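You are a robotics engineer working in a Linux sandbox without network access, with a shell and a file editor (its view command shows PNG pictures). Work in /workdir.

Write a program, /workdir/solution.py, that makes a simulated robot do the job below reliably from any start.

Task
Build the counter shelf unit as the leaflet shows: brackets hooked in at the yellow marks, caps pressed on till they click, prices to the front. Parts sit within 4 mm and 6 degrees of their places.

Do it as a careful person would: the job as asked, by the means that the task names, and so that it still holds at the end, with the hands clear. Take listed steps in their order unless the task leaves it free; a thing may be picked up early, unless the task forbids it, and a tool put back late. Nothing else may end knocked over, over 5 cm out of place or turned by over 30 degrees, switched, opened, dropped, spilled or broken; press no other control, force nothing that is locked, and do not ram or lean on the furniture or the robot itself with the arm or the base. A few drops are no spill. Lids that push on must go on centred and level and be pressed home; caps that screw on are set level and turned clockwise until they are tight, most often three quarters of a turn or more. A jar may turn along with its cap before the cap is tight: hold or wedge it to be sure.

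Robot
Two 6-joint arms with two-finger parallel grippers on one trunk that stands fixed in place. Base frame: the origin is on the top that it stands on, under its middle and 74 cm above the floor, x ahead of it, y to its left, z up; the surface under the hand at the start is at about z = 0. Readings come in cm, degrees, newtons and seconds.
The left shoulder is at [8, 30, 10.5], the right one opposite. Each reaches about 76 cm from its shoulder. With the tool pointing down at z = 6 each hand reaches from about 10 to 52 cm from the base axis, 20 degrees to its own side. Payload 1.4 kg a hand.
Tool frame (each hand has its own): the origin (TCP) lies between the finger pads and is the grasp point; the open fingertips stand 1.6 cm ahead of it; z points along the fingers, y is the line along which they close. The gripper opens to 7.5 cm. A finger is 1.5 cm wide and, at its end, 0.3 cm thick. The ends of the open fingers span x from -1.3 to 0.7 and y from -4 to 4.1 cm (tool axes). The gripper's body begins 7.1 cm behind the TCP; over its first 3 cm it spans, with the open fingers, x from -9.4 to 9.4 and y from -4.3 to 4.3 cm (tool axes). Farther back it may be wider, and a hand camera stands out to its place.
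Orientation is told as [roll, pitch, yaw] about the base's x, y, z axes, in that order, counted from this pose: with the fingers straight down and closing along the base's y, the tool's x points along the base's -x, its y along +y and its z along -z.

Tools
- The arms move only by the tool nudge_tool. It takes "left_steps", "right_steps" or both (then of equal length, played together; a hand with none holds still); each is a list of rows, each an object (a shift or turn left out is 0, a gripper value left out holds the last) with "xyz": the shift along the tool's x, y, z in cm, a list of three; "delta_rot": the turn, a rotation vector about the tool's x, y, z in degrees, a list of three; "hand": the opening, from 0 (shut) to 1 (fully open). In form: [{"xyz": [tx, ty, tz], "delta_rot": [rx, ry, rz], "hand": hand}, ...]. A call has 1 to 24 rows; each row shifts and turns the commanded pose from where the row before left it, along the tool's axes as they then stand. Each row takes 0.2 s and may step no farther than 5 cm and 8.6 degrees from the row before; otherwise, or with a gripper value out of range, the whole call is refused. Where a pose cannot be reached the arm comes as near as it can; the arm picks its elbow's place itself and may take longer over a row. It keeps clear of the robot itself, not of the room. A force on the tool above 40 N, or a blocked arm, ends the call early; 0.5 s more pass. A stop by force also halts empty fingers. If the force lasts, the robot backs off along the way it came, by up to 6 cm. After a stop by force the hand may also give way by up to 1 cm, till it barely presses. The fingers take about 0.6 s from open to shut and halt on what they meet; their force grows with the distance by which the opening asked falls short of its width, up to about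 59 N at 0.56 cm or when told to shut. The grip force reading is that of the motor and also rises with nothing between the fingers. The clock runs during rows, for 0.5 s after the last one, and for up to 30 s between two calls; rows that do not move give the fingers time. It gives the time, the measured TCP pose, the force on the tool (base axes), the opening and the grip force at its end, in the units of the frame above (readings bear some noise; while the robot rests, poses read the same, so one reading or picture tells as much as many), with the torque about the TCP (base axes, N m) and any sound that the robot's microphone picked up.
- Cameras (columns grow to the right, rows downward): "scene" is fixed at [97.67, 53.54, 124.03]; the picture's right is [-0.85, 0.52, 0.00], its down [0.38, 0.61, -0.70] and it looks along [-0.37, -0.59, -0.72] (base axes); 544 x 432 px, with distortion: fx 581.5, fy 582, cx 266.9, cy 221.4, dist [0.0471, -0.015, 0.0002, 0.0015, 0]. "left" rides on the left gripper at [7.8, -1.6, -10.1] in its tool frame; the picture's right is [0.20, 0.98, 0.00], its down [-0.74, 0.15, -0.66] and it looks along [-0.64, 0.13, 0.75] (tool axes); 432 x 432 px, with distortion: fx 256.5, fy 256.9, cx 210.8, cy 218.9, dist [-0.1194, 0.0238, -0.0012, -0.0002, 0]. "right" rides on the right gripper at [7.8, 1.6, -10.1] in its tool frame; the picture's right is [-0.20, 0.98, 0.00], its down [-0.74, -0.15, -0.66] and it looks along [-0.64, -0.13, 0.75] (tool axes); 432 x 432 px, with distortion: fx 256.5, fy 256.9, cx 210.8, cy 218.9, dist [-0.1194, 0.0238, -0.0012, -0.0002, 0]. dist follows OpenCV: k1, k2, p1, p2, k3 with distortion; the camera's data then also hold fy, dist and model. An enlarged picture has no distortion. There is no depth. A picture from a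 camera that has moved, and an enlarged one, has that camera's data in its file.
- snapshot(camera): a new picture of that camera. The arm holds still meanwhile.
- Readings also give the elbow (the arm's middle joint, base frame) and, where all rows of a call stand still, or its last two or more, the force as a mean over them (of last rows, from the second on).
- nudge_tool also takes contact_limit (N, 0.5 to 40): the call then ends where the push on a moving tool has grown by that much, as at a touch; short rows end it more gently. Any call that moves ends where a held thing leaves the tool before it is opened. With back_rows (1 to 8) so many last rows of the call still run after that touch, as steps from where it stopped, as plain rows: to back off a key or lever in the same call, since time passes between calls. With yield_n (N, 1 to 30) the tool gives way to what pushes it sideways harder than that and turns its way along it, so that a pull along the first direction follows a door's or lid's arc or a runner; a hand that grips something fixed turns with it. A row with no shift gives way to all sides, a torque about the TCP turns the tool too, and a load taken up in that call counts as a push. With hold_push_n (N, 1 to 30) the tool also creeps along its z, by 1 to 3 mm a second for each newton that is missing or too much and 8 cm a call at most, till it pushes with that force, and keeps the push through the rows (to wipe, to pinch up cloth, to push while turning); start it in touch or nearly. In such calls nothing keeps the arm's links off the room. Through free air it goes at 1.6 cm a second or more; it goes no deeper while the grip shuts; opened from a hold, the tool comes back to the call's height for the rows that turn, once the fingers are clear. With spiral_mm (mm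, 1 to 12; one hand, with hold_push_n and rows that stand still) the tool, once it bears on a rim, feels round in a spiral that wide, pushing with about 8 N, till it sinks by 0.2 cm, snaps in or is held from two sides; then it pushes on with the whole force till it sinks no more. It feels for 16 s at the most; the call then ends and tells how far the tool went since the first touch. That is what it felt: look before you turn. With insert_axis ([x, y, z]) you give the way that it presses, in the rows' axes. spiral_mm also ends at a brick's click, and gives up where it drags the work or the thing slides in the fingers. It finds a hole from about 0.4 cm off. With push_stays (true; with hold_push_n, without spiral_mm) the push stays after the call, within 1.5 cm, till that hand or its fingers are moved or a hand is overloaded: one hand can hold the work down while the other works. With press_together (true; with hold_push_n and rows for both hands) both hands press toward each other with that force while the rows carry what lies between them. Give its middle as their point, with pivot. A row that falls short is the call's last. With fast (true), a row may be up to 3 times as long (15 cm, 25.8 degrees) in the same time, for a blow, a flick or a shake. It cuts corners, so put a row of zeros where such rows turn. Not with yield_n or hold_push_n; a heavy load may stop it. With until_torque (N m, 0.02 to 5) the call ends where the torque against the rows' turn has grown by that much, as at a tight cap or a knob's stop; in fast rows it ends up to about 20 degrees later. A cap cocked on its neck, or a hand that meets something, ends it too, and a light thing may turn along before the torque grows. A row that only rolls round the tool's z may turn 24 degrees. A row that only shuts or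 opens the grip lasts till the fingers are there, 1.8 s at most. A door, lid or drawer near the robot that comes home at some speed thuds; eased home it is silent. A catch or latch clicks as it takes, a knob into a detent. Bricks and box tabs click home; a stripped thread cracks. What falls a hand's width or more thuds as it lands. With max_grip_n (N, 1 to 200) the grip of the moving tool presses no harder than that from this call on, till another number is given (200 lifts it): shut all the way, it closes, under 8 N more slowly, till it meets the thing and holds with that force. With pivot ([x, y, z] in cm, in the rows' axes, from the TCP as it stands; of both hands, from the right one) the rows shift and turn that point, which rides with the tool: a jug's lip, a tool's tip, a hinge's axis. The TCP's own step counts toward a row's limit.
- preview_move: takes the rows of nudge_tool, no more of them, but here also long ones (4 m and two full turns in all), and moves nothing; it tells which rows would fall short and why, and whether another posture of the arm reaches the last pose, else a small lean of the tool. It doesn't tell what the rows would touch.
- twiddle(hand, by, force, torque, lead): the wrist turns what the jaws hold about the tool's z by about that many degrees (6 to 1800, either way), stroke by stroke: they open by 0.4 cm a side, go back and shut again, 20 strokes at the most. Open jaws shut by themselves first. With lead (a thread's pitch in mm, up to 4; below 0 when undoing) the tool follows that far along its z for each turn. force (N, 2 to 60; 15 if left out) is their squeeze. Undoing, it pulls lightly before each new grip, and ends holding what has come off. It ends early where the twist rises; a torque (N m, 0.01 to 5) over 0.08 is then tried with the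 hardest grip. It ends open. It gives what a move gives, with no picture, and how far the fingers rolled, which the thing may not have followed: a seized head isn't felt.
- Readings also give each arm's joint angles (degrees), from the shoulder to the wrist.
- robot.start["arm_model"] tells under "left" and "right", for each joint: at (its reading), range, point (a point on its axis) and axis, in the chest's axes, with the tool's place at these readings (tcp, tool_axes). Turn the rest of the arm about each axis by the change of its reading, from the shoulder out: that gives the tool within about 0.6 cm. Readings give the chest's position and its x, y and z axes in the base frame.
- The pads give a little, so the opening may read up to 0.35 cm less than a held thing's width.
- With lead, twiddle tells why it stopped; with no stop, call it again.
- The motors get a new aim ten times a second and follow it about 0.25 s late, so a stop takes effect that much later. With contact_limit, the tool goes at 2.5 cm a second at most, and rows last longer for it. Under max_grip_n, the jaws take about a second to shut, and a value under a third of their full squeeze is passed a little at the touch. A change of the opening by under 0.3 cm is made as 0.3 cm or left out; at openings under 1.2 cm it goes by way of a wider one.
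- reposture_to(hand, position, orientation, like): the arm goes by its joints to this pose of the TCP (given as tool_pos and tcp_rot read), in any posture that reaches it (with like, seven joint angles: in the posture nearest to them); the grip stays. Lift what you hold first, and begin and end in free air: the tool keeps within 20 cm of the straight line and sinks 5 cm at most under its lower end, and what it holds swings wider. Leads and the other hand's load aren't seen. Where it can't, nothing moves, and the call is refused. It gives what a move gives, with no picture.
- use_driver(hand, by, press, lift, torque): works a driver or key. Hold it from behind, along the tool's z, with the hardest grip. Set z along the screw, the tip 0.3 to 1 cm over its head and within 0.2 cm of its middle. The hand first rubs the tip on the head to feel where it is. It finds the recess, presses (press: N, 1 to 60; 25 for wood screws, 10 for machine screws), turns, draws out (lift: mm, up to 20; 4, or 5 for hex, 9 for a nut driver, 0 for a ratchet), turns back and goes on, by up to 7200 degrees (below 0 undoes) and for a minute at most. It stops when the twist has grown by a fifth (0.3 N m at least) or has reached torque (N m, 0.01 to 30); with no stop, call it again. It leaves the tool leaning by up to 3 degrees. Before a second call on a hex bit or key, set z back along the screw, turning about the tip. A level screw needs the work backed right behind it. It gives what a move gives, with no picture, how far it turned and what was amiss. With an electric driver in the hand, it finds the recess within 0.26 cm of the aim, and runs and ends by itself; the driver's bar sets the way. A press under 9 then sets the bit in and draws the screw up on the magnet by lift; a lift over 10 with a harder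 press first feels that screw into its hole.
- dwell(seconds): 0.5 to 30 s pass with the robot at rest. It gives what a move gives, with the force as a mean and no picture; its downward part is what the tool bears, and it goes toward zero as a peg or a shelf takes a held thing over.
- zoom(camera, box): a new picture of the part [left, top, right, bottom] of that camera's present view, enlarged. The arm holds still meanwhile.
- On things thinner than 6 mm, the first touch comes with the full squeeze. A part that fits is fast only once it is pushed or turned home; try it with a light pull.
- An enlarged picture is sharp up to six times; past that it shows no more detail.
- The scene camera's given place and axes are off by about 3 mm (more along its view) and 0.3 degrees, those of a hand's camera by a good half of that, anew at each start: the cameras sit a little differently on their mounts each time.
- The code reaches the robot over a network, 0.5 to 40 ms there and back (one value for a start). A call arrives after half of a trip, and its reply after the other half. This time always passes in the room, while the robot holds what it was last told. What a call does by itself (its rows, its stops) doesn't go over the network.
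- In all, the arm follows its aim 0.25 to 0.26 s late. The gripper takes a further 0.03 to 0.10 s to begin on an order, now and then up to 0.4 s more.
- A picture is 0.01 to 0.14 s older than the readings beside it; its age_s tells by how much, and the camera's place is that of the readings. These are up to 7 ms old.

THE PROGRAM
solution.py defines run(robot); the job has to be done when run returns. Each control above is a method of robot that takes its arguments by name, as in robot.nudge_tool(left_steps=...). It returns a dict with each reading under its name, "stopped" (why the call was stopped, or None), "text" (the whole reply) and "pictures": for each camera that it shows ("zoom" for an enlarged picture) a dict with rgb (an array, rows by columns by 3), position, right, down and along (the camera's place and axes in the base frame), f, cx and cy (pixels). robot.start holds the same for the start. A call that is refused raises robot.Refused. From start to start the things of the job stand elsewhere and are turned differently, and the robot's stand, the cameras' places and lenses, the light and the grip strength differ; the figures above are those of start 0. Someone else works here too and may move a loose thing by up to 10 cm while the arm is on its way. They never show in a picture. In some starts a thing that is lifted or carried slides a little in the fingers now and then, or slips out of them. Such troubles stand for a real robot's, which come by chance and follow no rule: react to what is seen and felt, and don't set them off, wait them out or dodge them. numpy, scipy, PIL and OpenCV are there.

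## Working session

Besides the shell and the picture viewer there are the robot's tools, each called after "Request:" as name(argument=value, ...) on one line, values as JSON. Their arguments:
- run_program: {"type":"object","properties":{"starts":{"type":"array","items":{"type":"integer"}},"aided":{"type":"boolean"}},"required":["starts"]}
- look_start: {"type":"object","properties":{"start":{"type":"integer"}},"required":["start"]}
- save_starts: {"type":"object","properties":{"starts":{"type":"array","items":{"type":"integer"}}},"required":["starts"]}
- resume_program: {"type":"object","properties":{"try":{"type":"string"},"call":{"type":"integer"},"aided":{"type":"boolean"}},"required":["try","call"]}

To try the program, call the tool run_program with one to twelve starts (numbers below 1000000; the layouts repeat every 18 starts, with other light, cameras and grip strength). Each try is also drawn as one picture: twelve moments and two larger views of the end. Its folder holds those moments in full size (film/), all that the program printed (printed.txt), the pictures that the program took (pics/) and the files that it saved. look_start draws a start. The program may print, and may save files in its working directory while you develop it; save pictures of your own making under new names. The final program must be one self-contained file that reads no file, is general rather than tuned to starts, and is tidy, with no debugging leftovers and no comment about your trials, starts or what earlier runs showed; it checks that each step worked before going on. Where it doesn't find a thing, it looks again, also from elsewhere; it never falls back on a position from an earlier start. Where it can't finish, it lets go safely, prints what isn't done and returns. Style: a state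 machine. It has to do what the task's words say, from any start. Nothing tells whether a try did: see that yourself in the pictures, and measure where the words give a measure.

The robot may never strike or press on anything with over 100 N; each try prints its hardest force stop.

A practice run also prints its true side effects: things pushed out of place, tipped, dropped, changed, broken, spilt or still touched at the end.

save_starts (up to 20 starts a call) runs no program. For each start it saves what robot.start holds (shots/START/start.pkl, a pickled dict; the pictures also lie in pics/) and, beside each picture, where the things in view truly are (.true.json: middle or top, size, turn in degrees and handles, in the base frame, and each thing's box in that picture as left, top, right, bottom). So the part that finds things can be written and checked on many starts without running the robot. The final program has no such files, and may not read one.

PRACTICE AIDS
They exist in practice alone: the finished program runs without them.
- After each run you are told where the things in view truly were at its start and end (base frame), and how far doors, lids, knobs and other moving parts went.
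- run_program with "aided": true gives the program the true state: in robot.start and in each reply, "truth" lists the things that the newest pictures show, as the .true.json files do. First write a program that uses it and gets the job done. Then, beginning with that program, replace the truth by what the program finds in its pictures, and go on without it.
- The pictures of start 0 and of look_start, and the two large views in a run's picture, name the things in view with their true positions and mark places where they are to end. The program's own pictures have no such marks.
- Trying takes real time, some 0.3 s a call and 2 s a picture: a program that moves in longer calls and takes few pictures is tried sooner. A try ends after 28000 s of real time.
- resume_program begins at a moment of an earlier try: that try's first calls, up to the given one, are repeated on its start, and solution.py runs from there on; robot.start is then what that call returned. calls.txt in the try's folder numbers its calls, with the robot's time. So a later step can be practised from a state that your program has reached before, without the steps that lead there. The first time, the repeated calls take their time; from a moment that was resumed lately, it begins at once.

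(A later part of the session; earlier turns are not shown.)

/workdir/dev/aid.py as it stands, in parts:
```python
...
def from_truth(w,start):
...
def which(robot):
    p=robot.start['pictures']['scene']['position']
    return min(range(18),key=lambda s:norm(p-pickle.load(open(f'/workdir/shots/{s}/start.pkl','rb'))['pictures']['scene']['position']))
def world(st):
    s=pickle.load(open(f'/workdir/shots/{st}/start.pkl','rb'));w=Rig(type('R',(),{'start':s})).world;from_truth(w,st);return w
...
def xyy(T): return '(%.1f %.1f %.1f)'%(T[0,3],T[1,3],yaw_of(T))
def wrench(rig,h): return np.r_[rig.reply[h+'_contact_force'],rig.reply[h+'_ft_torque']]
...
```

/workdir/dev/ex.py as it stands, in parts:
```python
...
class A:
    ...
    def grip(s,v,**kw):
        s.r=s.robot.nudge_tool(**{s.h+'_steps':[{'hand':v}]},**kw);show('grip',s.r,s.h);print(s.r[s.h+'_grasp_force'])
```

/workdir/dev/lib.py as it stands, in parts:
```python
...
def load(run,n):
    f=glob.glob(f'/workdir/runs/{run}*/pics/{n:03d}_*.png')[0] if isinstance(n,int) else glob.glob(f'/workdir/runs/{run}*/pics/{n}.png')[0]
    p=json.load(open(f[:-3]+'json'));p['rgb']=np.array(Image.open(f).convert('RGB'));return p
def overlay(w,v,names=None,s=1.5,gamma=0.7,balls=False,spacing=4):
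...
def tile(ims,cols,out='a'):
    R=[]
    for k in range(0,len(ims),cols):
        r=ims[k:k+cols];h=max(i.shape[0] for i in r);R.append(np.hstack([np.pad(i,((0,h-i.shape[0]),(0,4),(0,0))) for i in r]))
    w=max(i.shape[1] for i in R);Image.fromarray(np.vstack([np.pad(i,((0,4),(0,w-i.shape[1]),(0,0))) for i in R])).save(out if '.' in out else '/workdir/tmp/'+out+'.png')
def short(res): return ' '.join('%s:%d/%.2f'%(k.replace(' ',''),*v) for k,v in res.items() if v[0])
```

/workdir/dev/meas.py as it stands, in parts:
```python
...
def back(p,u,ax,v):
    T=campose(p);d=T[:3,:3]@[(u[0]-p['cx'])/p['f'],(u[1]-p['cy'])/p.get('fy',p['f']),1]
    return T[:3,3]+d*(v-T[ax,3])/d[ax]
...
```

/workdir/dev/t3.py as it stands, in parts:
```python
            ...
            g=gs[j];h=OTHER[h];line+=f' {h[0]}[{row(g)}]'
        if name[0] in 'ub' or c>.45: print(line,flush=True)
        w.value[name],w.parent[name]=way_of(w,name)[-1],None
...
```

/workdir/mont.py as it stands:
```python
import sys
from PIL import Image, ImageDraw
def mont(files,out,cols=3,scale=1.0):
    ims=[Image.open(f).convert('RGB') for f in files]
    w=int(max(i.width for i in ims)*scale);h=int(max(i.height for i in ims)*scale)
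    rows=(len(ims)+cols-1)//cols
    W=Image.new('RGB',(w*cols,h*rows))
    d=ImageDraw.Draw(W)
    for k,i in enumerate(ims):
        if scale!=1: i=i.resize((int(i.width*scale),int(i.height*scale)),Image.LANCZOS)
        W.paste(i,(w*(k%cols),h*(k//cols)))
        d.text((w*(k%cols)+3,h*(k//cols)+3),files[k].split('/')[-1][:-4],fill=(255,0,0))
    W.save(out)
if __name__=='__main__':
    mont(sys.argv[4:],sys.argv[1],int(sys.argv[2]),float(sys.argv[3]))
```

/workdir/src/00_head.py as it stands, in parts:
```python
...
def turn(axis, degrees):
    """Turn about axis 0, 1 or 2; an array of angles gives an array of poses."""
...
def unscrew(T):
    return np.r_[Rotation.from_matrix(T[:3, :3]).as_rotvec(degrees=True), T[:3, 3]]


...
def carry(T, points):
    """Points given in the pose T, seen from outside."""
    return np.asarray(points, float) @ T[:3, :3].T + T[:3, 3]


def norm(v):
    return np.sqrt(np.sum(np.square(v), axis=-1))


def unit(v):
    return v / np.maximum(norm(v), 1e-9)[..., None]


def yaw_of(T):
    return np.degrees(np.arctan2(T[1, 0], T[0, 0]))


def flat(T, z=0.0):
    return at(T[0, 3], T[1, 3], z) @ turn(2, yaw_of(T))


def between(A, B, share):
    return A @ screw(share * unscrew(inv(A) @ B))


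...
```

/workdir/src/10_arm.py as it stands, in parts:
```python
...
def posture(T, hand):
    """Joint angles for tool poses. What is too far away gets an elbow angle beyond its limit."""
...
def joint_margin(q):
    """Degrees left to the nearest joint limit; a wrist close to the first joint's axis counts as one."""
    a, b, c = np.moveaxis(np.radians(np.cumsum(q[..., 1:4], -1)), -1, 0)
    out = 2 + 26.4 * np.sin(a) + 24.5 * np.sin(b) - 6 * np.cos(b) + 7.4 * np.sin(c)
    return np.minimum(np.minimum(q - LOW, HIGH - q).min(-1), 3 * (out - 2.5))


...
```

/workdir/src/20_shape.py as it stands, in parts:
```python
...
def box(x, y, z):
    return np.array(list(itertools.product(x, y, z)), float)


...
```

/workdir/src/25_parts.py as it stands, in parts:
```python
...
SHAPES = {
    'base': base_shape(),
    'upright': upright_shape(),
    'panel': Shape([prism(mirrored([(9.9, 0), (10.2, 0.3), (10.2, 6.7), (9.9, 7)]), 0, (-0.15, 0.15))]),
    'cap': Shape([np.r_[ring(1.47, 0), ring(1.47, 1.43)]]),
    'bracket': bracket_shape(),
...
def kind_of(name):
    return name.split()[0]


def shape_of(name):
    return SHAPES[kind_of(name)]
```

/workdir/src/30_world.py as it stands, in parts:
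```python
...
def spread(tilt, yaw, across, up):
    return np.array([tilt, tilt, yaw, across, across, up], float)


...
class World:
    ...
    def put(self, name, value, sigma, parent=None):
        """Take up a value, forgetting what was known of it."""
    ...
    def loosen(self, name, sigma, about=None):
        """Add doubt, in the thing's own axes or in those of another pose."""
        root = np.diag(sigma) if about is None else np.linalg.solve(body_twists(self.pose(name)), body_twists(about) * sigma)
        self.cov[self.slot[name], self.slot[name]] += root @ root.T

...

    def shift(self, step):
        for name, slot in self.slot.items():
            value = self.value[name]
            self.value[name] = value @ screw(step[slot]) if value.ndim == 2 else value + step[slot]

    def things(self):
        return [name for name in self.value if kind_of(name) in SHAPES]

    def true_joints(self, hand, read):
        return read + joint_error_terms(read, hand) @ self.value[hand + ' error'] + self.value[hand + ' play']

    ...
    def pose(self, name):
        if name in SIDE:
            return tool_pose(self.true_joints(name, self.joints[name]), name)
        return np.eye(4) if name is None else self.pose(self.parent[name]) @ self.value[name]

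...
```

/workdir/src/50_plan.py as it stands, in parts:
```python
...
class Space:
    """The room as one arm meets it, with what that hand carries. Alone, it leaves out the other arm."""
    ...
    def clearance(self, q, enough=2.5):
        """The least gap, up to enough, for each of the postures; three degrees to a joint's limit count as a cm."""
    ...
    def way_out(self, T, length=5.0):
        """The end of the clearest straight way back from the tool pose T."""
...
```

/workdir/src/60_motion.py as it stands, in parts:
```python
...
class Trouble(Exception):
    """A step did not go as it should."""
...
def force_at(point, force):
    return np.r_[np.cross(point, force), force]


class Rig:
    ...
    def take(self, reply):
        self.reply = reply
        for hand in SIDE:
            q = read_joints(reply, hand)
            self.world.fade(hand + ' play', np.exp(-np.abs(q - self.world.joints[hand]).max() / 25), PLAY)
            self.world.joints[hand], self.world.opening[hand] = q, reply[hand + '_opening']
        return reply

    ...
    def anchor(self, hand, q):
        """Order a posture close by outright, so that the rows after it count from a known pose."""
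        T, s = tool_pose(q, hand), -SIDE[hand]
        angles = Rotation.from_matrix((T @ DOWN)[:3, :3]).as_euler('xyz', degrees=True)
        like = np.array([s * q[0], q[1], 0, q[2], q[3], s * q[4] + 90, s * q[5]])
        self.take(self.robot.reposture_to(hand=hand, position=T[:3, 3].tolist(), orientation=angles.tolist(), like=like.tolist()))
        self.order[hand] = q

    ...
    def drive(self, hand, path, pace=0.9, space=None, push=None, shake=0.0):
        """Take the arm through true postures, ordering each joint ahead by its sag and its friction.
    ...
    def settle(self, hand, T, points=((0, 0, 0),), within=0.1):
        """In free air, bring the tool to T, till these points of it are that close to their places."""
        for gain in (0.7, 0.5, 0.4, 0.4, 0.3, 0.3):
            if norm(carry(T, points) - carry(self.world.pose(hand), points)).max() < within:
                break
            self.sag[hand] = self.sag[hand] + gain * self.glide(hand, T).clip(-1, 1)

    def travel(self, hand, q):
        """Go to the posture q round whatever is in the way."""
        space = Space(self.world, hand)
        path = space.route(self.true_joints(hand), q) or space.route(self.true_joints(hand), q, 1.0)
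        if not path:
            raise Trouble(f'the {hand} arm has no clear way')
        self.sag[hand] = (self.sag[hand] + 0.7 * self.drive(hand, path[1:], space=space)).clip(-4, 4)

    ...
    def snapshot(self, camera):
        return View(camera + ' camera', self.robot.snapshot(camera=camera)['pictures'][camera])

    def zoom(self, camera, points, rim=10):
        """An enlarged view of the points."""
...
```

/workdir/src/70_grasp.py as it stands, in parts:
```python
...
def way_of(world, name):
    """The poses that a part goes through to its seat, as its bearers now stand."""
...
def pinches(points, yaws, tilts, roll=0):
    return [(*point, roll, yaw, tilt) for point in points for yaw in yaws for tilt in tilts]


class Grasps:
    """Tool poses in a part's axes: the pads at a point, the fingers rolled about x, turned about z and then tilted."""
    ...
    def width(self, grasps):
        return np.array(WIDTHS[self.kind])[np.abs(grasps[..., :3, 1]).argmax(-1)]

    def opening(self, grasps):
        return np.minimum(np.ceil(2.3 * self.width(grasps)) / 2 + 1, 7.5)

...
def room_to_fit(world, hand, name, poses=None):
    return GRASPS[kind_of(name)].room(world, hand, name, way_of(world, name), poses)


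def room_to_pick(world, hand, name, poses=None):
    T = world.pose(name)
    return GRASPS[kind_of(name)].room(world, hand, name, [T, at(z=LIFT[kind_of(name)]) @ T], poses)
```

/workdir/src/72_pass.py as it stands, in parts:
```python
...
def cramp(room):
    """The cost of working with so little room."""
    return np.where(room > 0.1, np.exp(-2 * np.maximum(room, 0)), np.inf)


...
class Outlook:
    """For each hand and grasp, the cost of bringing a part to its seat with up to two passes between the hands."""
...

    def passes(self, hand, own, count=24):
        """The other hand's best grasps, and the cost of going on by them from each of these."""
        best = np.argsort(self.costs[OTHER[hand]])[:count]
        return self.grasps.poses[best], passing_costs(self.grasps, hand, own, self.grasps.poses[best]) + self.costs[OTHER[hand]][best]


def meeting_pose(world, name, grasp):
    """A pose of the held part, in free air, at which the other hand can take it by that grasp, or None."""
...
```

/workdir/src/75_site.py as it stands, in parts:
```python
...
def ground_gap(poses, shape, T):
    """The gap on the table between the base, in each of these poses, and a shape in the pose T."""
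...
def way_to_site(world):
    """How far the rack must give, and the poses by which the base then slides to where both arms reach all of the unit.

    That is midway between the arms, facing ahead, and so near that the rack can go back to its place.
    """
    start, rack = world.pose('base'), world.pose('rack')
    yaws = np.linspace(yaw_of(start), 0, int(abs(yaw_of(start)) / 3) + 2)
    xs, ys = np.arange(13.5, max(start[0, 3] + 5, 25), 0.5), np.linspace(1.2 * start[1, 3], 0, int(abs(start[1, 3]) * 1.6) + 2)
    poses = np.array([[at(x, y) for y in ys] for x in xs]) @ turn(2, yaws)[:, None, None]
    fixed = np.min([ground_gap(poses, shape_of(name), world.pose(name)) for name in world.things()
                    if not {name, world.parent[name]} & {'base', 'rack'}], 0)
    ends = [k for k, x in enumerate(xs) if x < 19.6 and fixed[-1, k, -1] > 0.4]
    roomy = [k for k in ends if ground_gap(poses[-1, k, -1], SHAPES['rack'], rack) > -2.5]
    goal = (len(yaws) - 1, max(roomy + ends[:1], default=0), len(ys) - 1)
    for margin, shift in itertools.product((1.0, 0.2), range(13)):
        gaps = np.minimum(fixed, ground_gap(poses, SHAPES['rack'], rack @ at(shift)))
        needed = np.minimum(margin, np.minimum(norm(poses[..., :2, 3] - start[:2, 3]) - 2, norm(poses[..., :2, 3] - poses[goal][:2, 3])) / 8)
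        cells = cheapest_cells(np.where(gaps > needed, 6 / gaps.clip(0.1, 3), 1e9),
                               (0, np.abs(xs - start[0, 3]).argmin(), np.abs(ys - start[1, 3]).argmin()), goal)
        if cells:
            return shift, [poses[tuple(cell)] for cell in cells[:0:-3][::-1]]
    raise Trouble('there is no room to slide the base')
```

View /workdir/tmp/c.png

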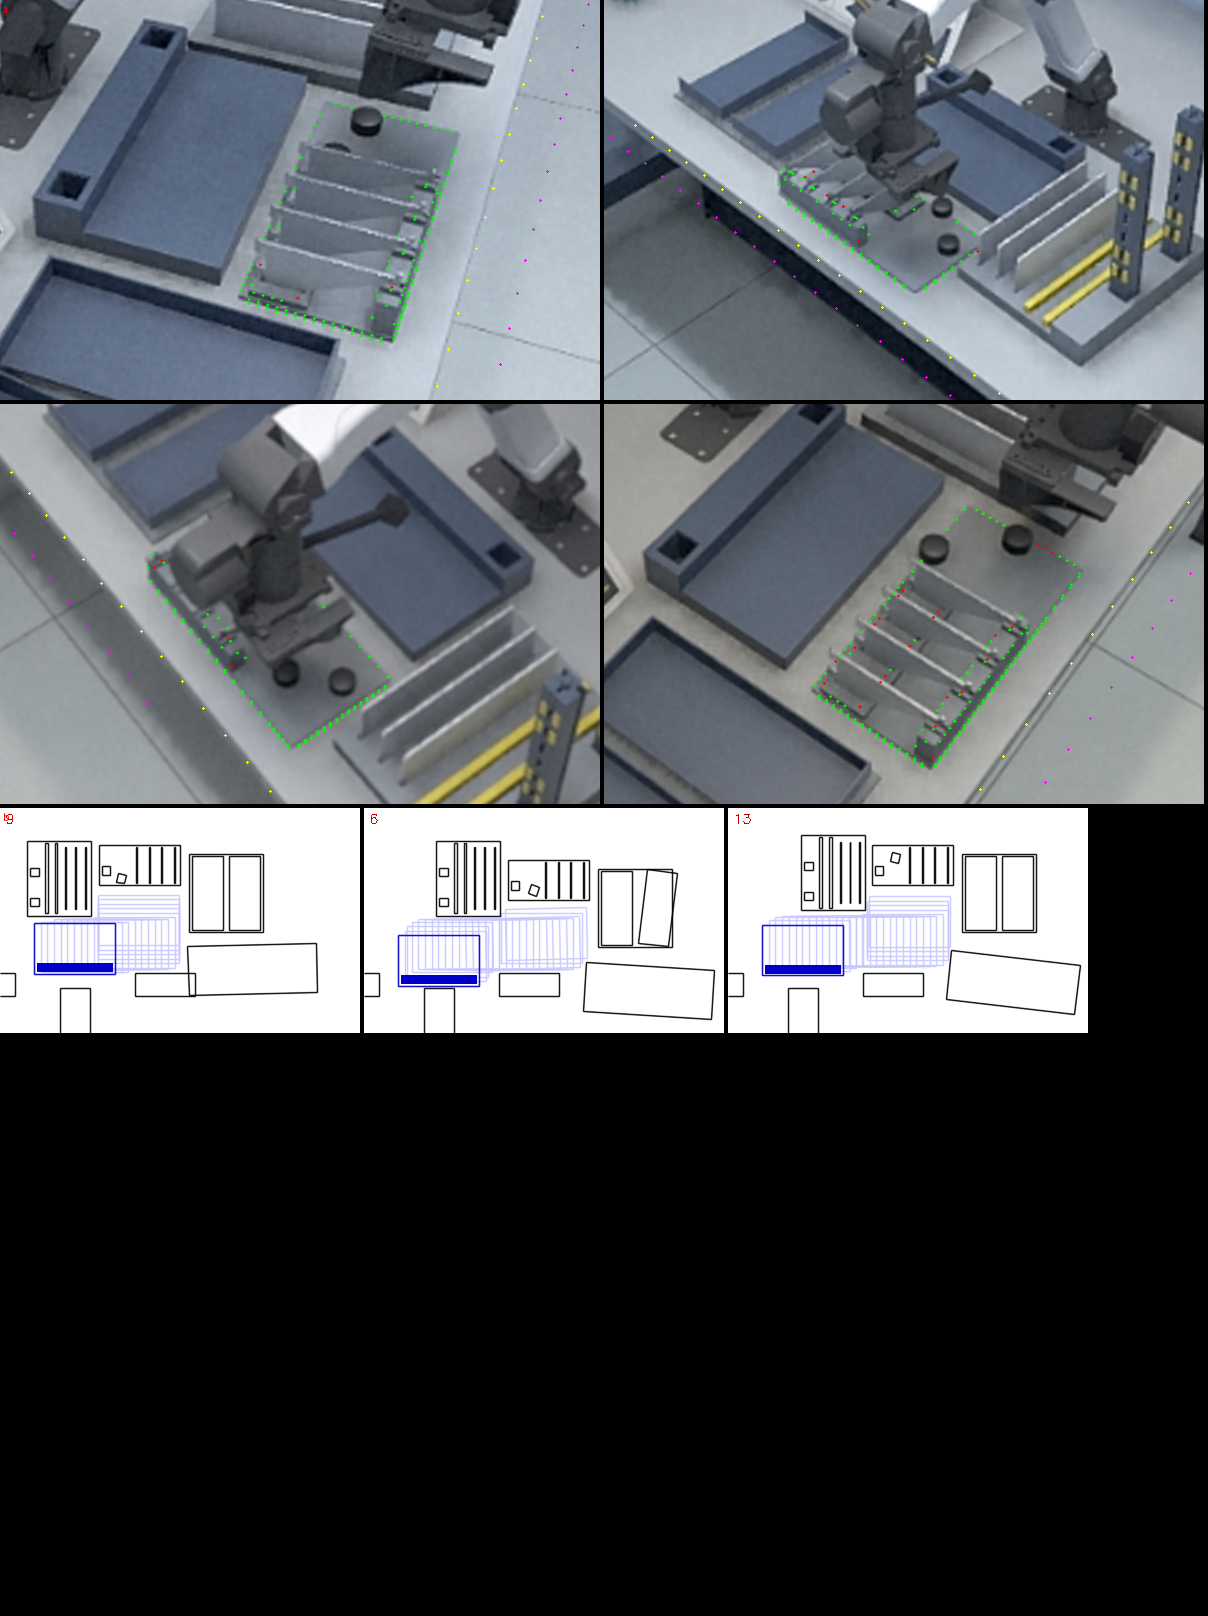

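```bash
cd /workdir && sed -i 's|np.minimum(np.ceil(2.3 \* self.width(grasps)) / 2 + 1, 7.5)|np.clip(1.3 * self.width(grasps) + 0.8, 1.5, 7.5)|' src/70_grasp.py && cd dev && cat > t4.py <<'E'
from aid import *
w=world(1)
for n in w.things(): print(n,xyy(w.pose(n)),end='; ')
start=w.pose('base')
yaws = np.linspace(yaw_of(start), 0, 16)
xs, ys = np.arange(13.5, 33, 0.5), np.arange(-44,-20,.5)
poses = np.array([[at(x, y) for y in ys] for x in xs]) @ turn(2, yaws)[:, None, None]
fixed = np.min([ground_gap(poses, shape_of(name), w.pose(name)) for name in w.things() if not {name, w.parent[name]} & {'base', 'rack'}], 0)
for s in (0,4,8):
  g=np.minimum(fixed,ground_gap(poses,SHAPES['rack'],w.pose('rack')@at(s)))
  print();print(g.max((1,2)),[xyy(P.reshape(-1,4,4)[a.argmax()]) for P,a in zip(poses,g)])
print(ground_gap(at(19.5,0)[None],SHAPES['pole'],np.eye(4)),[(n,ground_gap(at(19.5,0)[None],shape_of(n),w.pose(n))) for n in ('wall','cloth')])
E
python t4.py
```

```text
base (25.8 -36.4 -91.0); rack (41.5 -10.4 1.0); tray (45.4 -37.0 -2.0); upright 1 (43.4 -2.1 1.0); upright 2 (33.4 -2.3 1.0); panel 1 (41.6 -12.6 91.0); panel 2 (41.6 -15.9 91.0); panel 3 (41.7 -19.2 91.0); rail 1 (41.5 -9.3 91.0); rail 2 (41.5 -6.1 91.0); bracket 1 (45.4 -35.8 -2.0); bracket 2 (45.3 -40.0 -2.0); bracket 3 (45.1 -44.2 -2.0); bracket 4 (45.0 -48.4 -2.0); board (41.5 -65.5 0.0); shelf 1 (41.5 -59.3 90.0); shelf 2 (41.5 -71.7 90.0); cap 1 (48.8 -25.7 -2.0); cap 2 (52.6 -30.4 -2.0); leaflet (23.8 -72.4 -0.5); pole (0.0 0.0 0.0); cloth (43.3 24.9 0.0); wall (-18.7 -37.1 0.0); mount right (6.0 -30.0 0.0); mount left (6.0 30.0 0.0); 
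[ 1.59  1.04  0.35 -0.17 -0.52 -0.7  -0.69 -0.51 -0.15  0.17  0.41  0.99  1.35  1.63  1.62  1.39] ['(28.5 -39.5 -91.0)', '(28.5 -32.5 -84.9)', '(28.5 -34.0 -78.9)', '(28.5 -35.5 -72.8)', '(28.5 -37.5 -66.7)', '(28.5 -37.5 -60.7)', '(28.5 -36.5 -54.6)', '(28.5 -36.0 -48.5)', '(28.5 -37.0 -42.5)', '(29.0 -37.5 -36.4)', '(28.0 -36.5 -30.3)', '(28.0 -36.5 -24.3)', '(27.0 -36.0 -18.2)', '(26.5 -36.0 -12.1)', '(31.0 -36.5 -6.1)', '(23.5 -36.0 0.0)']

[ 1.59  1.04  0.35 -0.17 -0.52 -0.7  -0.69 -0.51 -0.15  0.38  1.07  1.63  1.93  2.1   1.88  1.46] ['(28.5 -39.5 -91.0)', '(28.5 -32.5 -84.9)', '(28.5 -34.0 -78.9)', '(28.5 -35.5 -72.8)', '(28.5 -37.5 -66.7)', '(28.5 -37.5 -60.7)', '(28.5 -36.5 -54.6)', '(28.5 -36.0 -48.5)', '(28.5 -37.0 -42.5)', '(28.5 -37.0 -36.4)', '(28.5 -36.0 -30.3)', '(28.5 -35.5 -24.3)', '(27.5 -35.5 -18.2)', '(28.5 -36.0 -12.1)', '(28.5 -36.0 -6.1)', '(29.5 -36.0 0.0)']

[ 1.59  1.04  0.35 -0.17 -0.52 -0.7  -0.69 -0.51 -0.15  0.38  1.07  1.93  2.56  2.54  2.12  3.24] ['(28.5 -39.5 -91.0)', '(28.5 -32.5 -84.9)', '(28.5 -34.0 -78.9)', '(28.5 -35.5 -72.8)', '(28.5 -37.5 -66.7)', '(28.5 -37.5 -60.7)', '(28.5 -36.5 -54.6)', '(28.5 -36.0 -48.5)', '(28.5 -37.0 -42.5)', '(28.5 -37.0 -36.4)', '(28.5 -36.0 -30.3)', '(28.5 -35.5 -24.3)', '(28.5 -35.0 -18.2)', '(28.5 -35.5 -12.1)', '(26.0 -35.5 -6.1)', '(25.5 -34.0 0.0)']
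[6.02] [('wall', array([-2.29])), ('cloth', array([11.39]))]
```

```bash
cd /workdir && sed -i "s|& {'base', 'rack'}\], 0)|\& {'base', 'rack', 'wall'}], 0)|" src/75_site.py && sed -i 's|def passes(self, hand, own, count=24):|def passes(self, hand, own, count=40):|; s|        best = np.argsort(self.costs\[OTHER\[hand\]\])\[:count\]|        best = np.argsort(self.costs[OTHER[hand]] + RNG.uniform(0, 0.3, len(self.grasps.poses)))[:count]|' src/72_pass.py && cd dev && sed -i "s|if name\[0\] in 'ub' or c>.45|if c>.62 or name[0]=='s'|" t3.py;  (timeout 550 python t3.py a 1 12 3 > o0 2>&1 &) ; timeout 550 python t3.py b 9 6 13 > o1 2>&1; sleep 15; cat o0 o1; cd ..; python mont.py tmp/c.png 1 1 tmp/a.png tmp/b.png
```

```text
layout 1 3 (19.5 0.0 0.0) t9 2.5 0.3 [-6.24  8.    3.7   0.   90.    0.  ]
 panel 1<1 c0.78 r[0 -5.75 5.7 0 270 40] 1.9 fit 0.2
 panel 2<2 c0.78 r[0 -5.75 5.7 0 270 40] 1.9 fit 0.2
 bracket 1<1 c0.78 r[4 0 -0.8 0 0 30] 2.5 l[2 0 -4.2 0 180 -110] r[6.5 0 -2 0 0 -20] fit 1.2
 bracket 2<4 c0.66 r[2.5 0 -0.8 0 0 60] 2.2 l[10 0 -0.8 0 0 -10] fit 2.3
 shelf 1<1 c0.79 r[4.98 -8 1.4 0 270 15] 2.3 l[4.98 6 1.4 0 270 65] fit 2.5
 bracket 4<4 c0.78 r[4 0 -0.8 0 0 30] 2.5 l[9.6 0 -0.77 90 180 -160] fit 2.5
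 shelf 2<2 c1.00 r[4.98 -8 1.4 0 270 35] 2.3 l[4.98 8 1.4 0 270 65] fit 2.2
 rail 2<2 c0.77 l[0 0 -0.2 0 270 35] 0.2 fit 1.5
layout 12 10 (14.0 0.0 0.0) t1 1.8 -0.4 [-6.24 12.    3.7   0.   90.    0.  ]
 bracket 1<1 c0.78 r[6 0 -0.8 0 0 0] 2.5 l[2.5 0 -2.5 0 0 110] r[7 0 -0.8 0 0 -20] fit 1.7
 shelf 1<2 c0.33 r[4.98 6 1.4 0 90 5] 1.2 fit 1.2
 bracket 3<3 c0.77 r[4 0 -0.8 0 0 10] 2.5 l[9.6 0 -0.77 90 180 150] fit 2.5
 bracket 4<4 c0.79 r[4 0 -0.8 0 0 20] 2.5 l[9.6 0 -0.77 90 180 -170] fit 2.5
 shelf 2<2 c0.56 r[4.98 -2 1.4 0 270 -10] 1.6 l[4.98 6 1.4 0 270 65] fit 2.5
 rail 2<2 c0.77 l[0 0 -0.2 0 270 35] 0.2 fit 1.5
layout 3 10 (14.0 0.0 0.0) t1 2.2 -4.3 [-6.24 12.    3.7   0.   90.    0.  ]
 bracket 1<2 c0.77 r[6.5 0 -2 0 0 0] 2.1 l[2.5 0 -0.8 0 180 -80] r[7 0 -0.8 0 0 -20] fit 1.7
 shelf 1<2 c0.27 r[4.98 4 1.4 0 90 5] 0.8 fit 2.1
 bracket 3<3 c0.77 r[4 0 -0.8 0 0 10] 2.5 l[9.6 0 -0.77 90 180 150] fit 2.5
 bracket 4<4 c0.79 r[4 0 -0.8 0 0 20] 2.5 l[9.6 0 -0.77 90 180 -170] fit 2.5
 shelf 2<2 c0.59 r[4.98 -4 1.4 0 270 0] 2.3 l[4.98 6 1.4 0 270 65] fit 2.5
 rail 2<2 c0.77 l[0 0 -0.2 0 270 40] 0.2 fit 1.5
layout 9 5 (18.0 0.0 0.0) t1 2.5 2.5 [-6.24 12.    3.7   0.   90.    0.  ]
 bracket 1<1 c0.77 r[4 0 -0.8 0 0 10] 2.5 l[9.6 0 -0.77 90 180 150] fit 2.5
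 bracket 2<2 c0.64 r[2.5 0 -0.8 0 0 60] 2.2 l[8 0 -0.8 0 0 -20] fit 0.8
 shelf 1<1 c0.58 r[4.98 -6 1.4 0 270 -5] 1.9 l[4.98 4 1.4 0 270 65] fit 2.5
 bracket 4<4 c0.78 r[4 0 -0.8 0 0 30] 2.5 l[9.6 0 -0.77 90 180 -160] fit 2.5
 shelf 2<2 c0.80 r[4.98 -6 1.4 0 270 0] 0.8 l[4.98 4 1.4 0 270 65] fit 2.5
 rail 2<2 c0.77 l[0 0 -0.2 0 270 35] 0.2 fit 1.5
layout 6 10 (14.0 0.0 0.0) t1 1.4 0.2 [-6.24 12.    3.7   0.   90.    0.  ]
 bracket 1<1 c0.77 r[7 0 -0.8 0 0 0] 2.5 l[2.5 0 -2.5 0 180 -80] r[7 0 -0.8 0 0 -20] fit 1.7
 shelf 1<1 c0.56 r[4.98 -2 1.4 0 270 -10] 1.6 l[4.98 6 1.4 0 270 65] fit 2.5
 bracket 3<3 c0.77 r[4 0 -0.8 0 0 10] 2.5 l[9.6 0 -0.77 90 180 150] fit 2.5
 bracket 4<4 c0.79 r[4 0 -0.8 0 0 20] 2.5 l[9.6 0 -0.77 90 180 -170] fit 2.5
 shelf 2<2 c0.81 r[4.98 -8 1.4 0 270 25] 2.3 l[4.98 6 1.4 0 270 65] fit 2.5
 rail 2<2 c0.77 l[0 0 -0.2 0 270 35] 0.2 fit 1.5
layout 13 7 (17.5 0.0 0.0) t1 2.3 0.9 [-6.24 12.    3.7   0.   90.    0.  ]
 bracket 1<1 c0.82 r[4 0 -0.8 0 0 10] 2.5 l[2 0 -4.2 0 180 -100] r[6.5 0 -2 0 0 -20] fit 1.2
 shelf 1<1 c0.61 r[4.98 -4 1.4 0 270 0] 1.8 l[4.98 6 1.4 0 270 65] fit 2.5
 bracket 4<4 c0.78 r[4 0 -0.8 0 0 30] 2.5 l[9.6 0 -0.77 90 180 -160] fit 2.5
 shelf 2<2 c0.81 r[4.98 -8 1.4 0 270 25] 2.3 l[4.98 6 1.4 0 270 65] fit 2.5
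 rail 2<2 c0.77 l[0 0 -0.2 0 270 35] 0.2 fit 1.5
```

View /workdir/tmp/c.png

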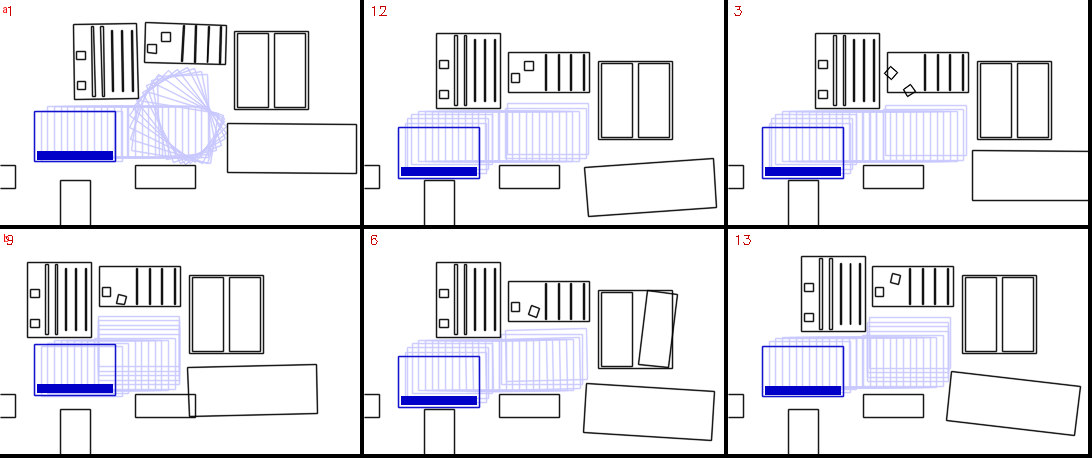

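```bash
cd /workdir && sed -i 's/if x < 19.6 and/if x < 17.1 and/' src/75_site.py && cat > src/80_job.py <<'E'


# ---------------------------------------------------------------- the job

REST = {'right': np.array([-15, -20, 80, 60, 0, 0.0]), 'left': np.array([40, -20, 80, 60, 0, 0.0])}
SURROUNDINGS = ('leaflet', 'pole', 'mount', 'cloth', 'wall')
SHOVES = Grasps('rack', (-13.5, 1.5, 1.7), pinches([(-13.5, 1.5, 1.7)], (0,), range(20, 61, 10))).poses
MATES = {'upright': box((-1.3, 1.3), (-1.4, 1.4), (0,)), 'panel': box((0,), (-10, 10), (0,)), 'cap': box((0,), (0,), (0,)),
         'bracket': box((-1,), (0,), (-0.5, -3.5)), 'shelf': box((-4, 4), (-11, 11), (0,)), 'rail': box((0,), (-11, 11), (-2.6,))}
PRESS = {'upright': 8, 'panel': 5, 'cap': 30, 'bracket': 6, 'shelf': 2, 'rail': 28}


def corners_of(world, names):
    return np.concatenate([carry(world.pose(name), shape_of(name).bounds) for name in names])


def around(points, margin):
    return (np.reshape(points, (-1, 1, 3)) + box(*[(-margin, margin)] * 3)).reshape(-1, 3)


class Hands(Rig):
    """What the hands can do with a thing."""

    def kit(self):
        return [name for name in self.world.things() if kind_of(name) not in SURROUNDINGS]

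    def look(self, name, cameras, points=None):
        """Measure a thing anew, after those around it. Tells whether it is where it was thought to be."""
        world = self.world
        points = around(corners_of(world, [name]), 1.5) if points is None else points
        views = [self.zoom(camera, points) for camera in cameras]
        others = [other for other in self.kit() if other != name]
        for other in others:
            world.loosen(other, spread(0.03, 0.05, 0.015, 0.01))
        fit(world, views, others)
        count, share = fit(world, views, [name], need=0.55)[name]
        return count > 10 and share >= 0.55

    def rest(self, hand):
        if np.abs(self.true_joints(hand) - REST[hand]).max() > 6:
            self.travel(hand, REST[hand])

    def doubt_hold(self, name, size=1.0):
        """Allow for a held part's sliding between the pads."""
        self.world.loosen(name, size * np.array([0.5, 2, 0.5, 0.2, 0.02, 0.2]), self.world.pose(self.world.parent[name]) @ PAD)

    def reach(self, hand, name, grasp):
        """Bring the open fingers round a thing, looking at it on the way."""
        world, opening = self.world, GRASPS[kind_of(name)].opening(grasp)
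        self.grip(hand, opening)
        approach = inv(world.pose(name)) @ Space(world, hand).way_out(world.pose(name) @ grasp)
        self.travel(hand, posture(world.pose(name) @ approach, hand))
        for share in (0.45, None):
            if world.parent[name] not in SIDE:
                world.loosen(name, spread(0.3, 0.5, 0.15, 0.03))
            if not self.look(name, [hand] + ['scene'] * bool(share)):
                raise Trouble(f'the {name} is not where it was')
            if share:
                self.settle(hand, world.pose(name) @ between(grasp, approach, share), within=0.12)
        aims = [world.pose(name) @ grasp @ at(y=side) for side in (0, -0.25, 0.25)]
        room = Space(world, hand, ignore=[name]).clearance(posture(np.array(aims), hand), 0.7)
        self.glide(hand, aims[room.argmax()])

    def take_hold(self, hand, name, grasp):
        self.grip(hand, 0)
        if not -0.4 < self.world.opening[hand] - GRASPS[kind_of(name)].width(grasp) < 0.3:
            raise Trouble(f'the {hand} hand did not get the {name}')

    def let_go(self, hand):
        """Stop pushing, open and draw back."""
        if self.push[hand].any():
            self.glide(hand, self.world.pose(hand))
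        self.grip(hand, min(1.3 * self.world.opening[hand] + 1.3, 7.5))
        self.glide(hand, Space(self.world, hand).way_out(self.world.pose(hand)))

    def slide(self, hand, name, way, drag):
        """Slide a thing over the table through these poses, pushing as hard as its friction turns out to need."""
        world, shape = self.world, shape_of(name)
        hold, feet = inv(world.pose(name)) @ world.pose(hand), shape.bounds[::2]
        for k, goal in enumerate(way):
            for _ in range(8):
                moves = carry(goal, feet) - carry(world.pose(name), feet)
                if norm(moves).max() < (1.0 if k < len(way) - 1 else 0.5):
                    break
                push = np.mean([force_at(foot, drag * unit(move)) for foot, move in zip(carry(goal, feet), moves)], 0)
                self.glide(hand, goal @ hold, push=push)
                T = flat(world.pose(hand) @ inv(hold))
                world.value[name] = at(*((world.pose(hand) - T @ hold) @ PAD)[:2, 3]) @ T
                lag = ((carry(goal, feet) - carry(world.pose(name), feet)) * unit(moves)).sum(1).mean()
                drag = np.clip(drag + 1.5 * lag, 1, 25)
            else:
                raise Trouble(f'the {name} does not slide')
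        world.loosen(name, spread(0, 2, 0.5, 0))


class Job(Hands):
    """The state machine: each state does one step and gives the next state."""

    def __init__(self, robot):
        super().__init__(robot)
        self.todo = list(STEPS)

    def survey(self):
        world = self.world
        for hand in SIDE:
            self.anchor(hand, world.joints[hand] + (0, -6, 0, 0, 0, 0))
            self.drive(hand, [REST[hand] * (0, 1, 1, 1, 1, 1), REST[hand]])
        self.find_kit()
        fit(world, [self.zoom('scene', corners_of(world, self.kit()))], self.kit(), starts=48)
        for name in ('rack', 'base', 'tray', 'board'):
            fit(world, [self.zoom('scene', corners_of(world, [name]))], self.kit())
        self.rack_home = world.pose('rack')
        return self.calibrate

    def calibrate(self):
        """Learn each arm's errors by looking at the kit from different postures."""
        world = self.world
        for hand in SIDE:
            seen = [self.true_joints(hand)]
            for k in range(4):
                options = postures_to_see(world, hand, corners_of(world, ['rack'] + ['base'] * (hand == 'right')).mean(0), 38, 6)
                seen.append(options[cdist(options, seen).min(1).argsort()[len(options) // 2]])
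                self.travel(hand, seen[-1])
                fit(world, [self.snapshot(hand)], self.kit(), starts=48)
            self.rest(hand)
        return self.clear_way

    def clear_way(self):
        world = self.world
        shift, _ = way_to_site(world)
        if shift > 0:
            way = [world.pose('rack') @ at(x) for x in np.linspace(0, shift + 1.5, shift // 2 + 2)]
            hand, shove, _ = self.slider('rack', way, SHOVES)
            self.reach(hand, 'rack', shove)
            self.grip(hand, 0)
            self.slide(hand, 'rack', way[1:], 4)
            self.let_go(hand)
            self.rest(hand)
            if not self.look('rack', ['scene']):
                raise Trouble('the rack is not where it was pushed')
            return self.clear_way
        return self.move_base

    def slider(self, name, way, poses):
        """The hand and grasp that take a thing farthest along a way, and how many of its poses they reach."""
        options = []
        for hand in SIDE:
            room = np.minimum.accumulate([GRASPS[name].room(self.world, hand, name, [T], poses)[0] for T in way])
            merit = (room > 0.6).sum(0) + 0.2 * room.clip(0).mean(0) - 0.1 * poses[:, 2, 2]
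            options.append((merit.max(), hand, poses[merit.argmax()], (room > 0.6).sum(0).max()))
        _, hand, grasp, count = max(options)
        if count < 2:
            raise Trouble(f'no hand can slide the {name}')
        self.rest(OTHER[hand])
        return hand, grasp, count

    def move_base(self):
        world = self.world
        way = [world.pose('base')] + way_to_site(world)[1]
        if norm(carry(way[0], SHAPES['base'].bounds) - carry(way[-1], SHAPES['base'].bounds)).max() < 1.2:
            return self.pick
        hand, grasp, count = self.slider('base', way, GRASPS['base'].poses)
        self.reach(hand, 'base', grasp)
        self.take_hold(hand, 'base', grasp)
        self.slide(hand, 'base', way[1:count], 9)
        self.let_go(hand)
        if not self.look('base', [hand, 'scene']):
            raise Trouble('the base is not where it was slid')
        return self.move_base

    def pick(self):
        """Take up whichever of the like parts is easiest to bring to the next place."""
        world, name = self.world, self.todo[0]
        self.outlook, options = Outlook(world, name), []
        for other, hand in itertools.product(self.todo, SIDE):
            if kind_of(other) == kind_of(name):
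                costs = cramp(room_to_pick(world, hand, other)[0]) + self.outlook.costs[hand]
                options.append((costs.min(), other, hand, costs.argmin()))
        cost, other, hand, k = min(options)
        if np.isinf(cost):
            raise Trouble(f'no hand can take the {name}')
        world.swap(name, other)
        grasp = self.outlook.grasps.poses[k]
        self.rest(OTHER[hand])
        grasp = room_to_pick(world, hand, name, grasp[None])[1][0] @ grasp
        self.reach(hand, name, grasp)
        self.take_hold(hand, name, grasp)
        world.put(name, inv(grasp), np.zeros(6), hand)
        self.glide(hand, at(z=LIFT[kind_of(name)]) @ world.pose(hand))
        return self.bring

    def bring(self):
        """See how the part sits in the hand, and whether that hand can fit it."""
        world, name = self.world, self.todo[0]
        hand = world.parent[name]
        self.doubt_hold(name)
        if not self.look(name, [hand, 'scene']):
            raise Trouble(f'the {name} is not in the hand as it was')
        hold = inv(world.value[name])[None]
        grasps, costs = self.outlook.passes(hand, hold, 200)
        if cramp(room_to_fit(world, hand, name, hold)[0]) < costs.min():
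            return self.offer
        for k in np.argsort(costs[0])[:12]:
            meeting = meeting_pose(world, name, grasps[k]) if np.isfinite(costs[0, k]) else None
            if meeting is not None:
                self.meeting = meeting, grasps[k]
                return self.hand_over
        raise Trouble(f'the {name} cannot be passed on')

    def hand_over(self):
        world, name, (meeting, grasp) = self.world, self.todo[0], self.meeting
        giver, taker = world.parent[name], OTHER[world.parent[name]]
        self.rest(taker)
        self.travel(giver, posture(meeting @ inv(world.value[name]), giver))
        self.doubt_hold(name, 0.5)
        self.reach(taker, name, grasp)
        self.take_hold(taker, name, grasp)
        world.put(name, inv(grasp), np.zeros(6), taker)
        self.let_go(giver)
        return self.bring

    def offer(self):
        """Hold the part just before its place, and correct by sight."""
        world, name = self.world, self.todo[0]
        hand, mates = world.parent[name], MATES[kind_of(name)]
        self.rest(OTHER[hand])
        twist = room_to_fit(world, hand, name, inv(world.value[name])[None])[1][0]
        world.put(name, world.value[name] @ inv(twist), np.zeros(6), hand)
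        self.travel(hand, posture(Space(world, hand).way_out(self.tool_way(name)[0], 2.5), hand))
        for k in range(6):
            self.doubt_hold(name, 0.3 if k else 1)
            if not self.look(name, [hand, 'scene'], around(carry(way_of(world, name)[0], mates), 3 if k else 7)):
                raise Trouble(f'the {name} is not in the hand as it was')
            if k and norm(carry(world.pose(name), mates) - carry(way_of(world, name)[0], mates)).max() < 0.1 + 0.03 * k:
                break
            self.settle(hand, self.tool_way(name)[0], carry(world.value[name], mates))
        return self.seat

    def tool_way(self, name):
        return way_of(self.world, name) @ inv(self.world.value[name])

    def seat(self):
        world, name = self.world, self.todo[0]
        hand, mates = world.parent[name], MATES[kind_of(name)]
        way = self.tool_way(name)
        for start, T in zip(way, way[1:]):
            for share in np.linspace(0, 1, int(norm((T - start)[:3, 3]) / 2.5) + 2)[1:]:
                self.glide(hand, between(start, T, share), 0.08, shake=1.0)
                if norm((world.pose(hand) - between(start, T, share))[:3, 3]) > 1.0 and kind_of(name) not in ('cap', 'rail'):
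                    raise Trouble(f'the {name} does not go in')
        for share in (0.3, 0.6, 1):
            self.glide(hand, way[-1], 0.02, shake=1.0, push=force_at((way[-1] @ PAD)[:3, 3], -UP * share * PRESS[kind_of(name)]))
        self.glide(hand, way[-1])
        return self.release

    def release(self):
        world, name = self.world, self.todo[0]
        hand, bearers = world.parent[name], STEPS[name][0]
        parent = bearers[0] if len(bearers) == 1 else 'base'
        world.put(name, inv(world.pose(parent)) @ way_of(world, name)[-1], spread(1, 1, 0.15, 0.2), parent)
        self.let_go(hand)
        self.look(name, [hand, 'scene'])
        self.todo.pop(0)
        return self.pick if self.todo else None


def postures_to_see(world, hand, target, distance, clear):
    """Postures, that far clear of everything, in which the hand's camera looks at the target from above."""
    poses = turn(2, RNG.uniform(0, 360, 4000)) @ turn(1, RNG.uniform(110, 180, 4000)) @ turn(2, RNG.uniform(0, 360, 4000))
    q = posture(at(*target) @ poses @ at(z=-distance) @ turn(0, -15) @ inv(HAND_CAMERA[hand]), hand)
    q = q[joint_margin(q) > 3 * clear][:200]
    return q[Space(world, hand).clearance(q, clear) >= clear] if len(q) else q
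E
python - <<'E'
s=open('/workdir/src/30_world.py').read()
s=s.replace('''    def shift(self, step):''','''    def swap(self, first, second):
        for table in (self.value, self.slot, self.parent):
            table[first], table[second] = table[second], table[first]

    def shift(self, step):''')
open('/workdir/src/30_world.py','w').write(s)
E
cat > dev/har.py <<'E'
# development harness: logging, checkpoints, resume
import lib
from aid import *
import traceback
OPT=dict(truth=True,stop=lambda job,state:False,fits=True,moves=True,recover=False)
class Count:
    def __init__(s,robot,n): s.__dict__.update(robot=robot,n=n,truth={})
    def __getattr__(s,k):
        f=getattr(s.robot,k)
        if k in('start','Refused'): return f
        def g(**kw):
            s.n+=1;r=f(**kw)
            extra={k:v for k,v in r.items() if 'sound' in k or 'hear' in k or 'micro' in k}
            if r['stopped'] or any(v and 'nothing' not in str(v) for v in extra.values()): print('  !',s.n,r['stopped'],extra)
            return r
        return g
J=[None]
def f2(v): return ' '.join('%.2f'%x for x in np.ravel(v))
def patch():
    fit0=lib.fit;cnt=[0]
    def fit(w,views,names,**kw):
        before={n:w.pose(n) for n in names};res=fit0(w,views,names,**kw)
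        n=J[0].robot.n
        if len(names)==1:
            print('  see',n,short(res),'moved',f2(unscrew(inv(before[names[0]])@w.pose(names[0]))))
        else:
            tot=sum(c for c,_ in res.values());print('  all',n,tot,'%.2f'%(sum(c*s for c,s in res.values())/max(tot,1)),short({k:v for k,v in res.items() if v[1]<.65 and v[0]>8}))
        if OPT['fits'] and (len(names)==1 or len(views)==1): tile([overlay(w,v,kit(w),1.3) for v in views],3,'v%03d.jpg'%n)
        return res
    lib.fit=fit
    g0=Rig.glide
    def glide(s,hand,T,*a,**kw):
        r=g0(s,hand,T,*a,**kw);E=s.world.pose(hand)
        if OPT['moves']: print('   gl',s.robot.n,sys._getframe(1).f_code.co_name,hand[0],'err',f2((E-T)[:3,3]),'|',f2(T[:3,:3]@unscrew(inv(T)@E)[:3]),'F',wrench(s,hand)[:3].round(),'' if kw.get('push') is None else kw['push'][3:].round(1))
        return r
    Rig.glide=glide
    p0=Rig.grip
    def grip(s,hand,o):
        p0(s,hand,o)
        if o==0: print('  grip',s.robot.n,hand,s.world.opening[hand],s.reply[hand+'_grasp_force'])
    Rig.grip=grip
    r0=Hands.reach
    def reach(s,hand,name,grasp,*a,**k):
        G=GRASPS[kind_of(name)];print('  reach',hand,name,G.rows[np.abs(G.poses-grasp).sum((1,2)).argmin()],posture(s.world.pose(name)@grasp,hand).round());return r0(s,hand,name,grasp,*a,**k)
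    Hands.reach=reach
def key(reply): return 'st_%.1f_%s.pkl'%(reply['time_s'],'_'.join('%.0f'%v for v in reply['right_tool_pos']))
def go(robot,**opt):
    OPT.update(opt);patch()
    if robot.start['time_s']>0:
        f=glob.glob('/workdir/runs/%s/**/c%d_*.pkl'%OPT['resume'],recursive=True);f=sorted(f,key=lambda x:int(x.split('_')[-2]))[OPT.get('nth',-1)]
        job=Job.__new__(Job);d,name,n=pickle.load(open(f,'rb'));job.__dict__.update(d);job.robot=Count(robot,n);state=getattr(job,OPT.get('state',name))
        print('resumed',f,robot.start['time_s'],job.reply['time_s']);job.take(robot.start)
    else:
        job=Job(Count(robot,0));state=job.survey
        if OPT['truth']: Job.find_kit=lambda s:from_truth(s.world,which(robot))
    J[0]=job;k=0
    if 'first' in OPT: OPT['first'](job)
    while state:
        k+=1;print('==',job.robot.n,state.__name__,job.todo[:1],'t%.0f'%job.reply['time_s'],flush=True)
        d={a:b for a,b in job.__dict__.items() if a!='robot'};d['reply']={a:b for a,b in job.reply.items() if a!='pictures'}
        for v in job.lens.values(): v.rgb=v.image=None
        pickle.dump((d,state.__name__,job.robot.n),open('c%d_%d_%s.pkl'%(job.robot.n,k,state.__name__.replace('_','')),'wb'))
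        if OPT['stop'](job,state.__name__): break
        try: state=job.attempt(state) if OPT['recover'] else state()
        except Exception: traceback.print_exc(limit=-3,file=sys.stdout);break
    if 'last' in OPT: OPT['last'](job)
import sys
E
cat > solution.py <<'E'
import sys;sys.path.insert(0,'/workdir/dev')
from har import *
def run(robot):
    sys.stdout=open('log.txt','w',1)
    go(robot,stop=lambda j,s:s=='pick')
E
cd dev && python -c "import har"
```

```text
(no output)
```

Request:
run_program(starts=[12,1], aided=true)

```text
start 12: the program ran to its end; ended at 11 s after 9 calls; force stops 0; side effects: none; picture: runs/016_start12/film.png
truly, at the start (base frame, cm): shelf unit base middle [22.8, -36.5, 2.6], turned 90.0 degrees; slotted upright middle [33.5, -1.8, 13.9], turned 90.0 degrees; slotted upright middle [23.5, -1.8, 13.9], turned 90.0 degrees; back panel middle [31.5, -18.9, 3.9], turned 180.0 degrees; back panel middle [31.5, -15.6, 3.9], turned 180.0 degrees; back panel middle [31.5, -12.3, 3.9], turned 180.0 degrees; shelf bracket middle [40.9, -48.2, 3.5], turned 90.0 degrees; shelf bracket middle [40.9, -44.0, 3.5], turned 90.0 degrees; small shelf middle [31.5, -71.7, 2.3], turned 180.0 degrees; price rail middle [31.5, -9.0, 1.7], turned -180.0 degrees; shelf bracket middle [40.9, -39.8, 3.5], turned 90.0 degrees; shelf bracket middle [40.9, -35.6, 3.5], turned 90.0 degrees; small shelf middle [31.5, -59.3, 2.3], turned -180.0 degrees; price rail middle [31.5, -5.8, 1.7], turned -180.0 degrees; post cap middle [42.9, -30.0, 1.3], turned 90.0 degrees; post cap middle [38.9, -25.5, 1.3], turned 90.0 degrees
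truly, at the end (base frame, cm): shelf unit base middle [22.8, -36.5, 2.6], turned 90.0 degrees; slotted upright middle [33.5, -1.8, 13.9], turned 90.0 degrees; slotted upright middle [23.5, -1.8, 13.9], turned 90.0 degrees; back panel middle [31.5, -18.9, 3.9], turned 180.0 degrees; back panel middle [31.5, -15.6, 3.9], turned 180.0 degrees; back panel middle [31.5, -12.3, 3.9], turned 180.0 degrees; shelf bracket middle [40.9, -48.2, 3.5], turned 90.0 degrees; shelf bracket middle [40.9, -44.0, 3.5], turned 90.0 degrees; small shelf middle [31.5, -71.7, 2.3], turned 180.0 degrees; price rail middle [31.5, -9.0, 1.7], turned -180.0 degrees; shelf bracket middle [40.9, -39.8, 3.5], turned 90.0 degrees; shelf bracket middle [40.9, -35.6, 3.5], turned 90.0 degrees; small shelf middle [31.5, -59.3, 2.3], turned -180.0 degrees; price rail middle [31.5, -5.8, 1.7], turned -180.0 degrees; post cap middle [42.9, -30.0, 1.3], turned 90.0 degrees; post cap middle [38.9, -25.5, 1.3], turned 90.0 degrees

start 1: the program ran to its end; ended at 11 s after 9 calls; force stops 0; side effects: none; picture: runs/016_start1/film.png
truly, at the start (base frame, cm): shelf unit base middle [25.8, -36.4, 2.6], turned -1.0 degrees; slotted upright middle [43.5, -2.3, 13.9], turned 91.0 degrees; slotted upright middle [33.5, -2.4, 13.9], turned 91.0 degrees; back panel middle [41.7, -19.4, 3.9], turned -179.0 degrees; back panel middle [41.7, -16.1, 3.9], turned -179.0 degrees; back panel middle [41.6, -12.8, 3.9], turned -179.0 degrees; shelf bracket middle [50.0, -48.5, 3.5], turned 88.0 degrees; shelf bracket middle [50.1, -44.3, 3.5], turned 88.0 degrees; small shelf middle [41.5, -71.7, 2.3], turned 180.0 degrees; price rail middle [41.6, -9.5, 1.7], turned -179.0 degrees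; shelf bracket middle [50.3, -40.1, 3.5], turned 88.0 degrees; shelf bracket middle [50.4, -35.9, 3.5], turned 88.0 degrees; small shelf middle [41.5, -59.3, 2.3], turned -180.0 degrees; price rail middle [41.6, -6.3, 1.7], turned -179.0 degrees; post cap middle [52.6, -30.4, 1.3], turned 88.0 degrees; post cap middle [48.8, -25.7, 1.3], turned 88.0 degrees
truly, at the end (base frame, cm): shelf unit base middle [25.8, -36.4, 2.6], turned -1.0 degrees; slotted upright middle [43.5, -2.3, 13.9], turned 91.0 degrees; slotted upright middle [33.5, -2.4, 13.9], turned 91.0 degrees; back panel middle [41.7, -19.4, 3.9], turned -179.0 degrees; back panel middle [41.7, -16.1, 3.9], turned -179.0 degrees; back panel middle [41.6, -12.8, 3.9], turned -179.0 degrees; shelf bracket middle [50.0, -48.5, 3.5], turned 88.0 degrees; shelf bracket middle [50.1, -44.3, 3.5], turned 88.0 degrees; small shelf middle [41.5, -71.7, 2.3], turned 180.0 degrees; price rail middle [41.6, -9.5, 1.7], turned -179.0 degrees; shelf bracket middle [50.3, -40.1, 3.5], turned 88.0 degrees; shelf bracket middle [50.4, -35.9, 3.5], turned 88.0 degrees; small shelf middle [41.5, -59.3, 2.3], turned -180.0 degrees; price rail middle [41.6, -6.3, 1.7], turned -179.0 degrees; post cap middle [52.6, -30.4, 1.3], turned 88.0 degrees; post cap middle [48.8, -25.7, 1.3], turned 88.0 degrees
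```

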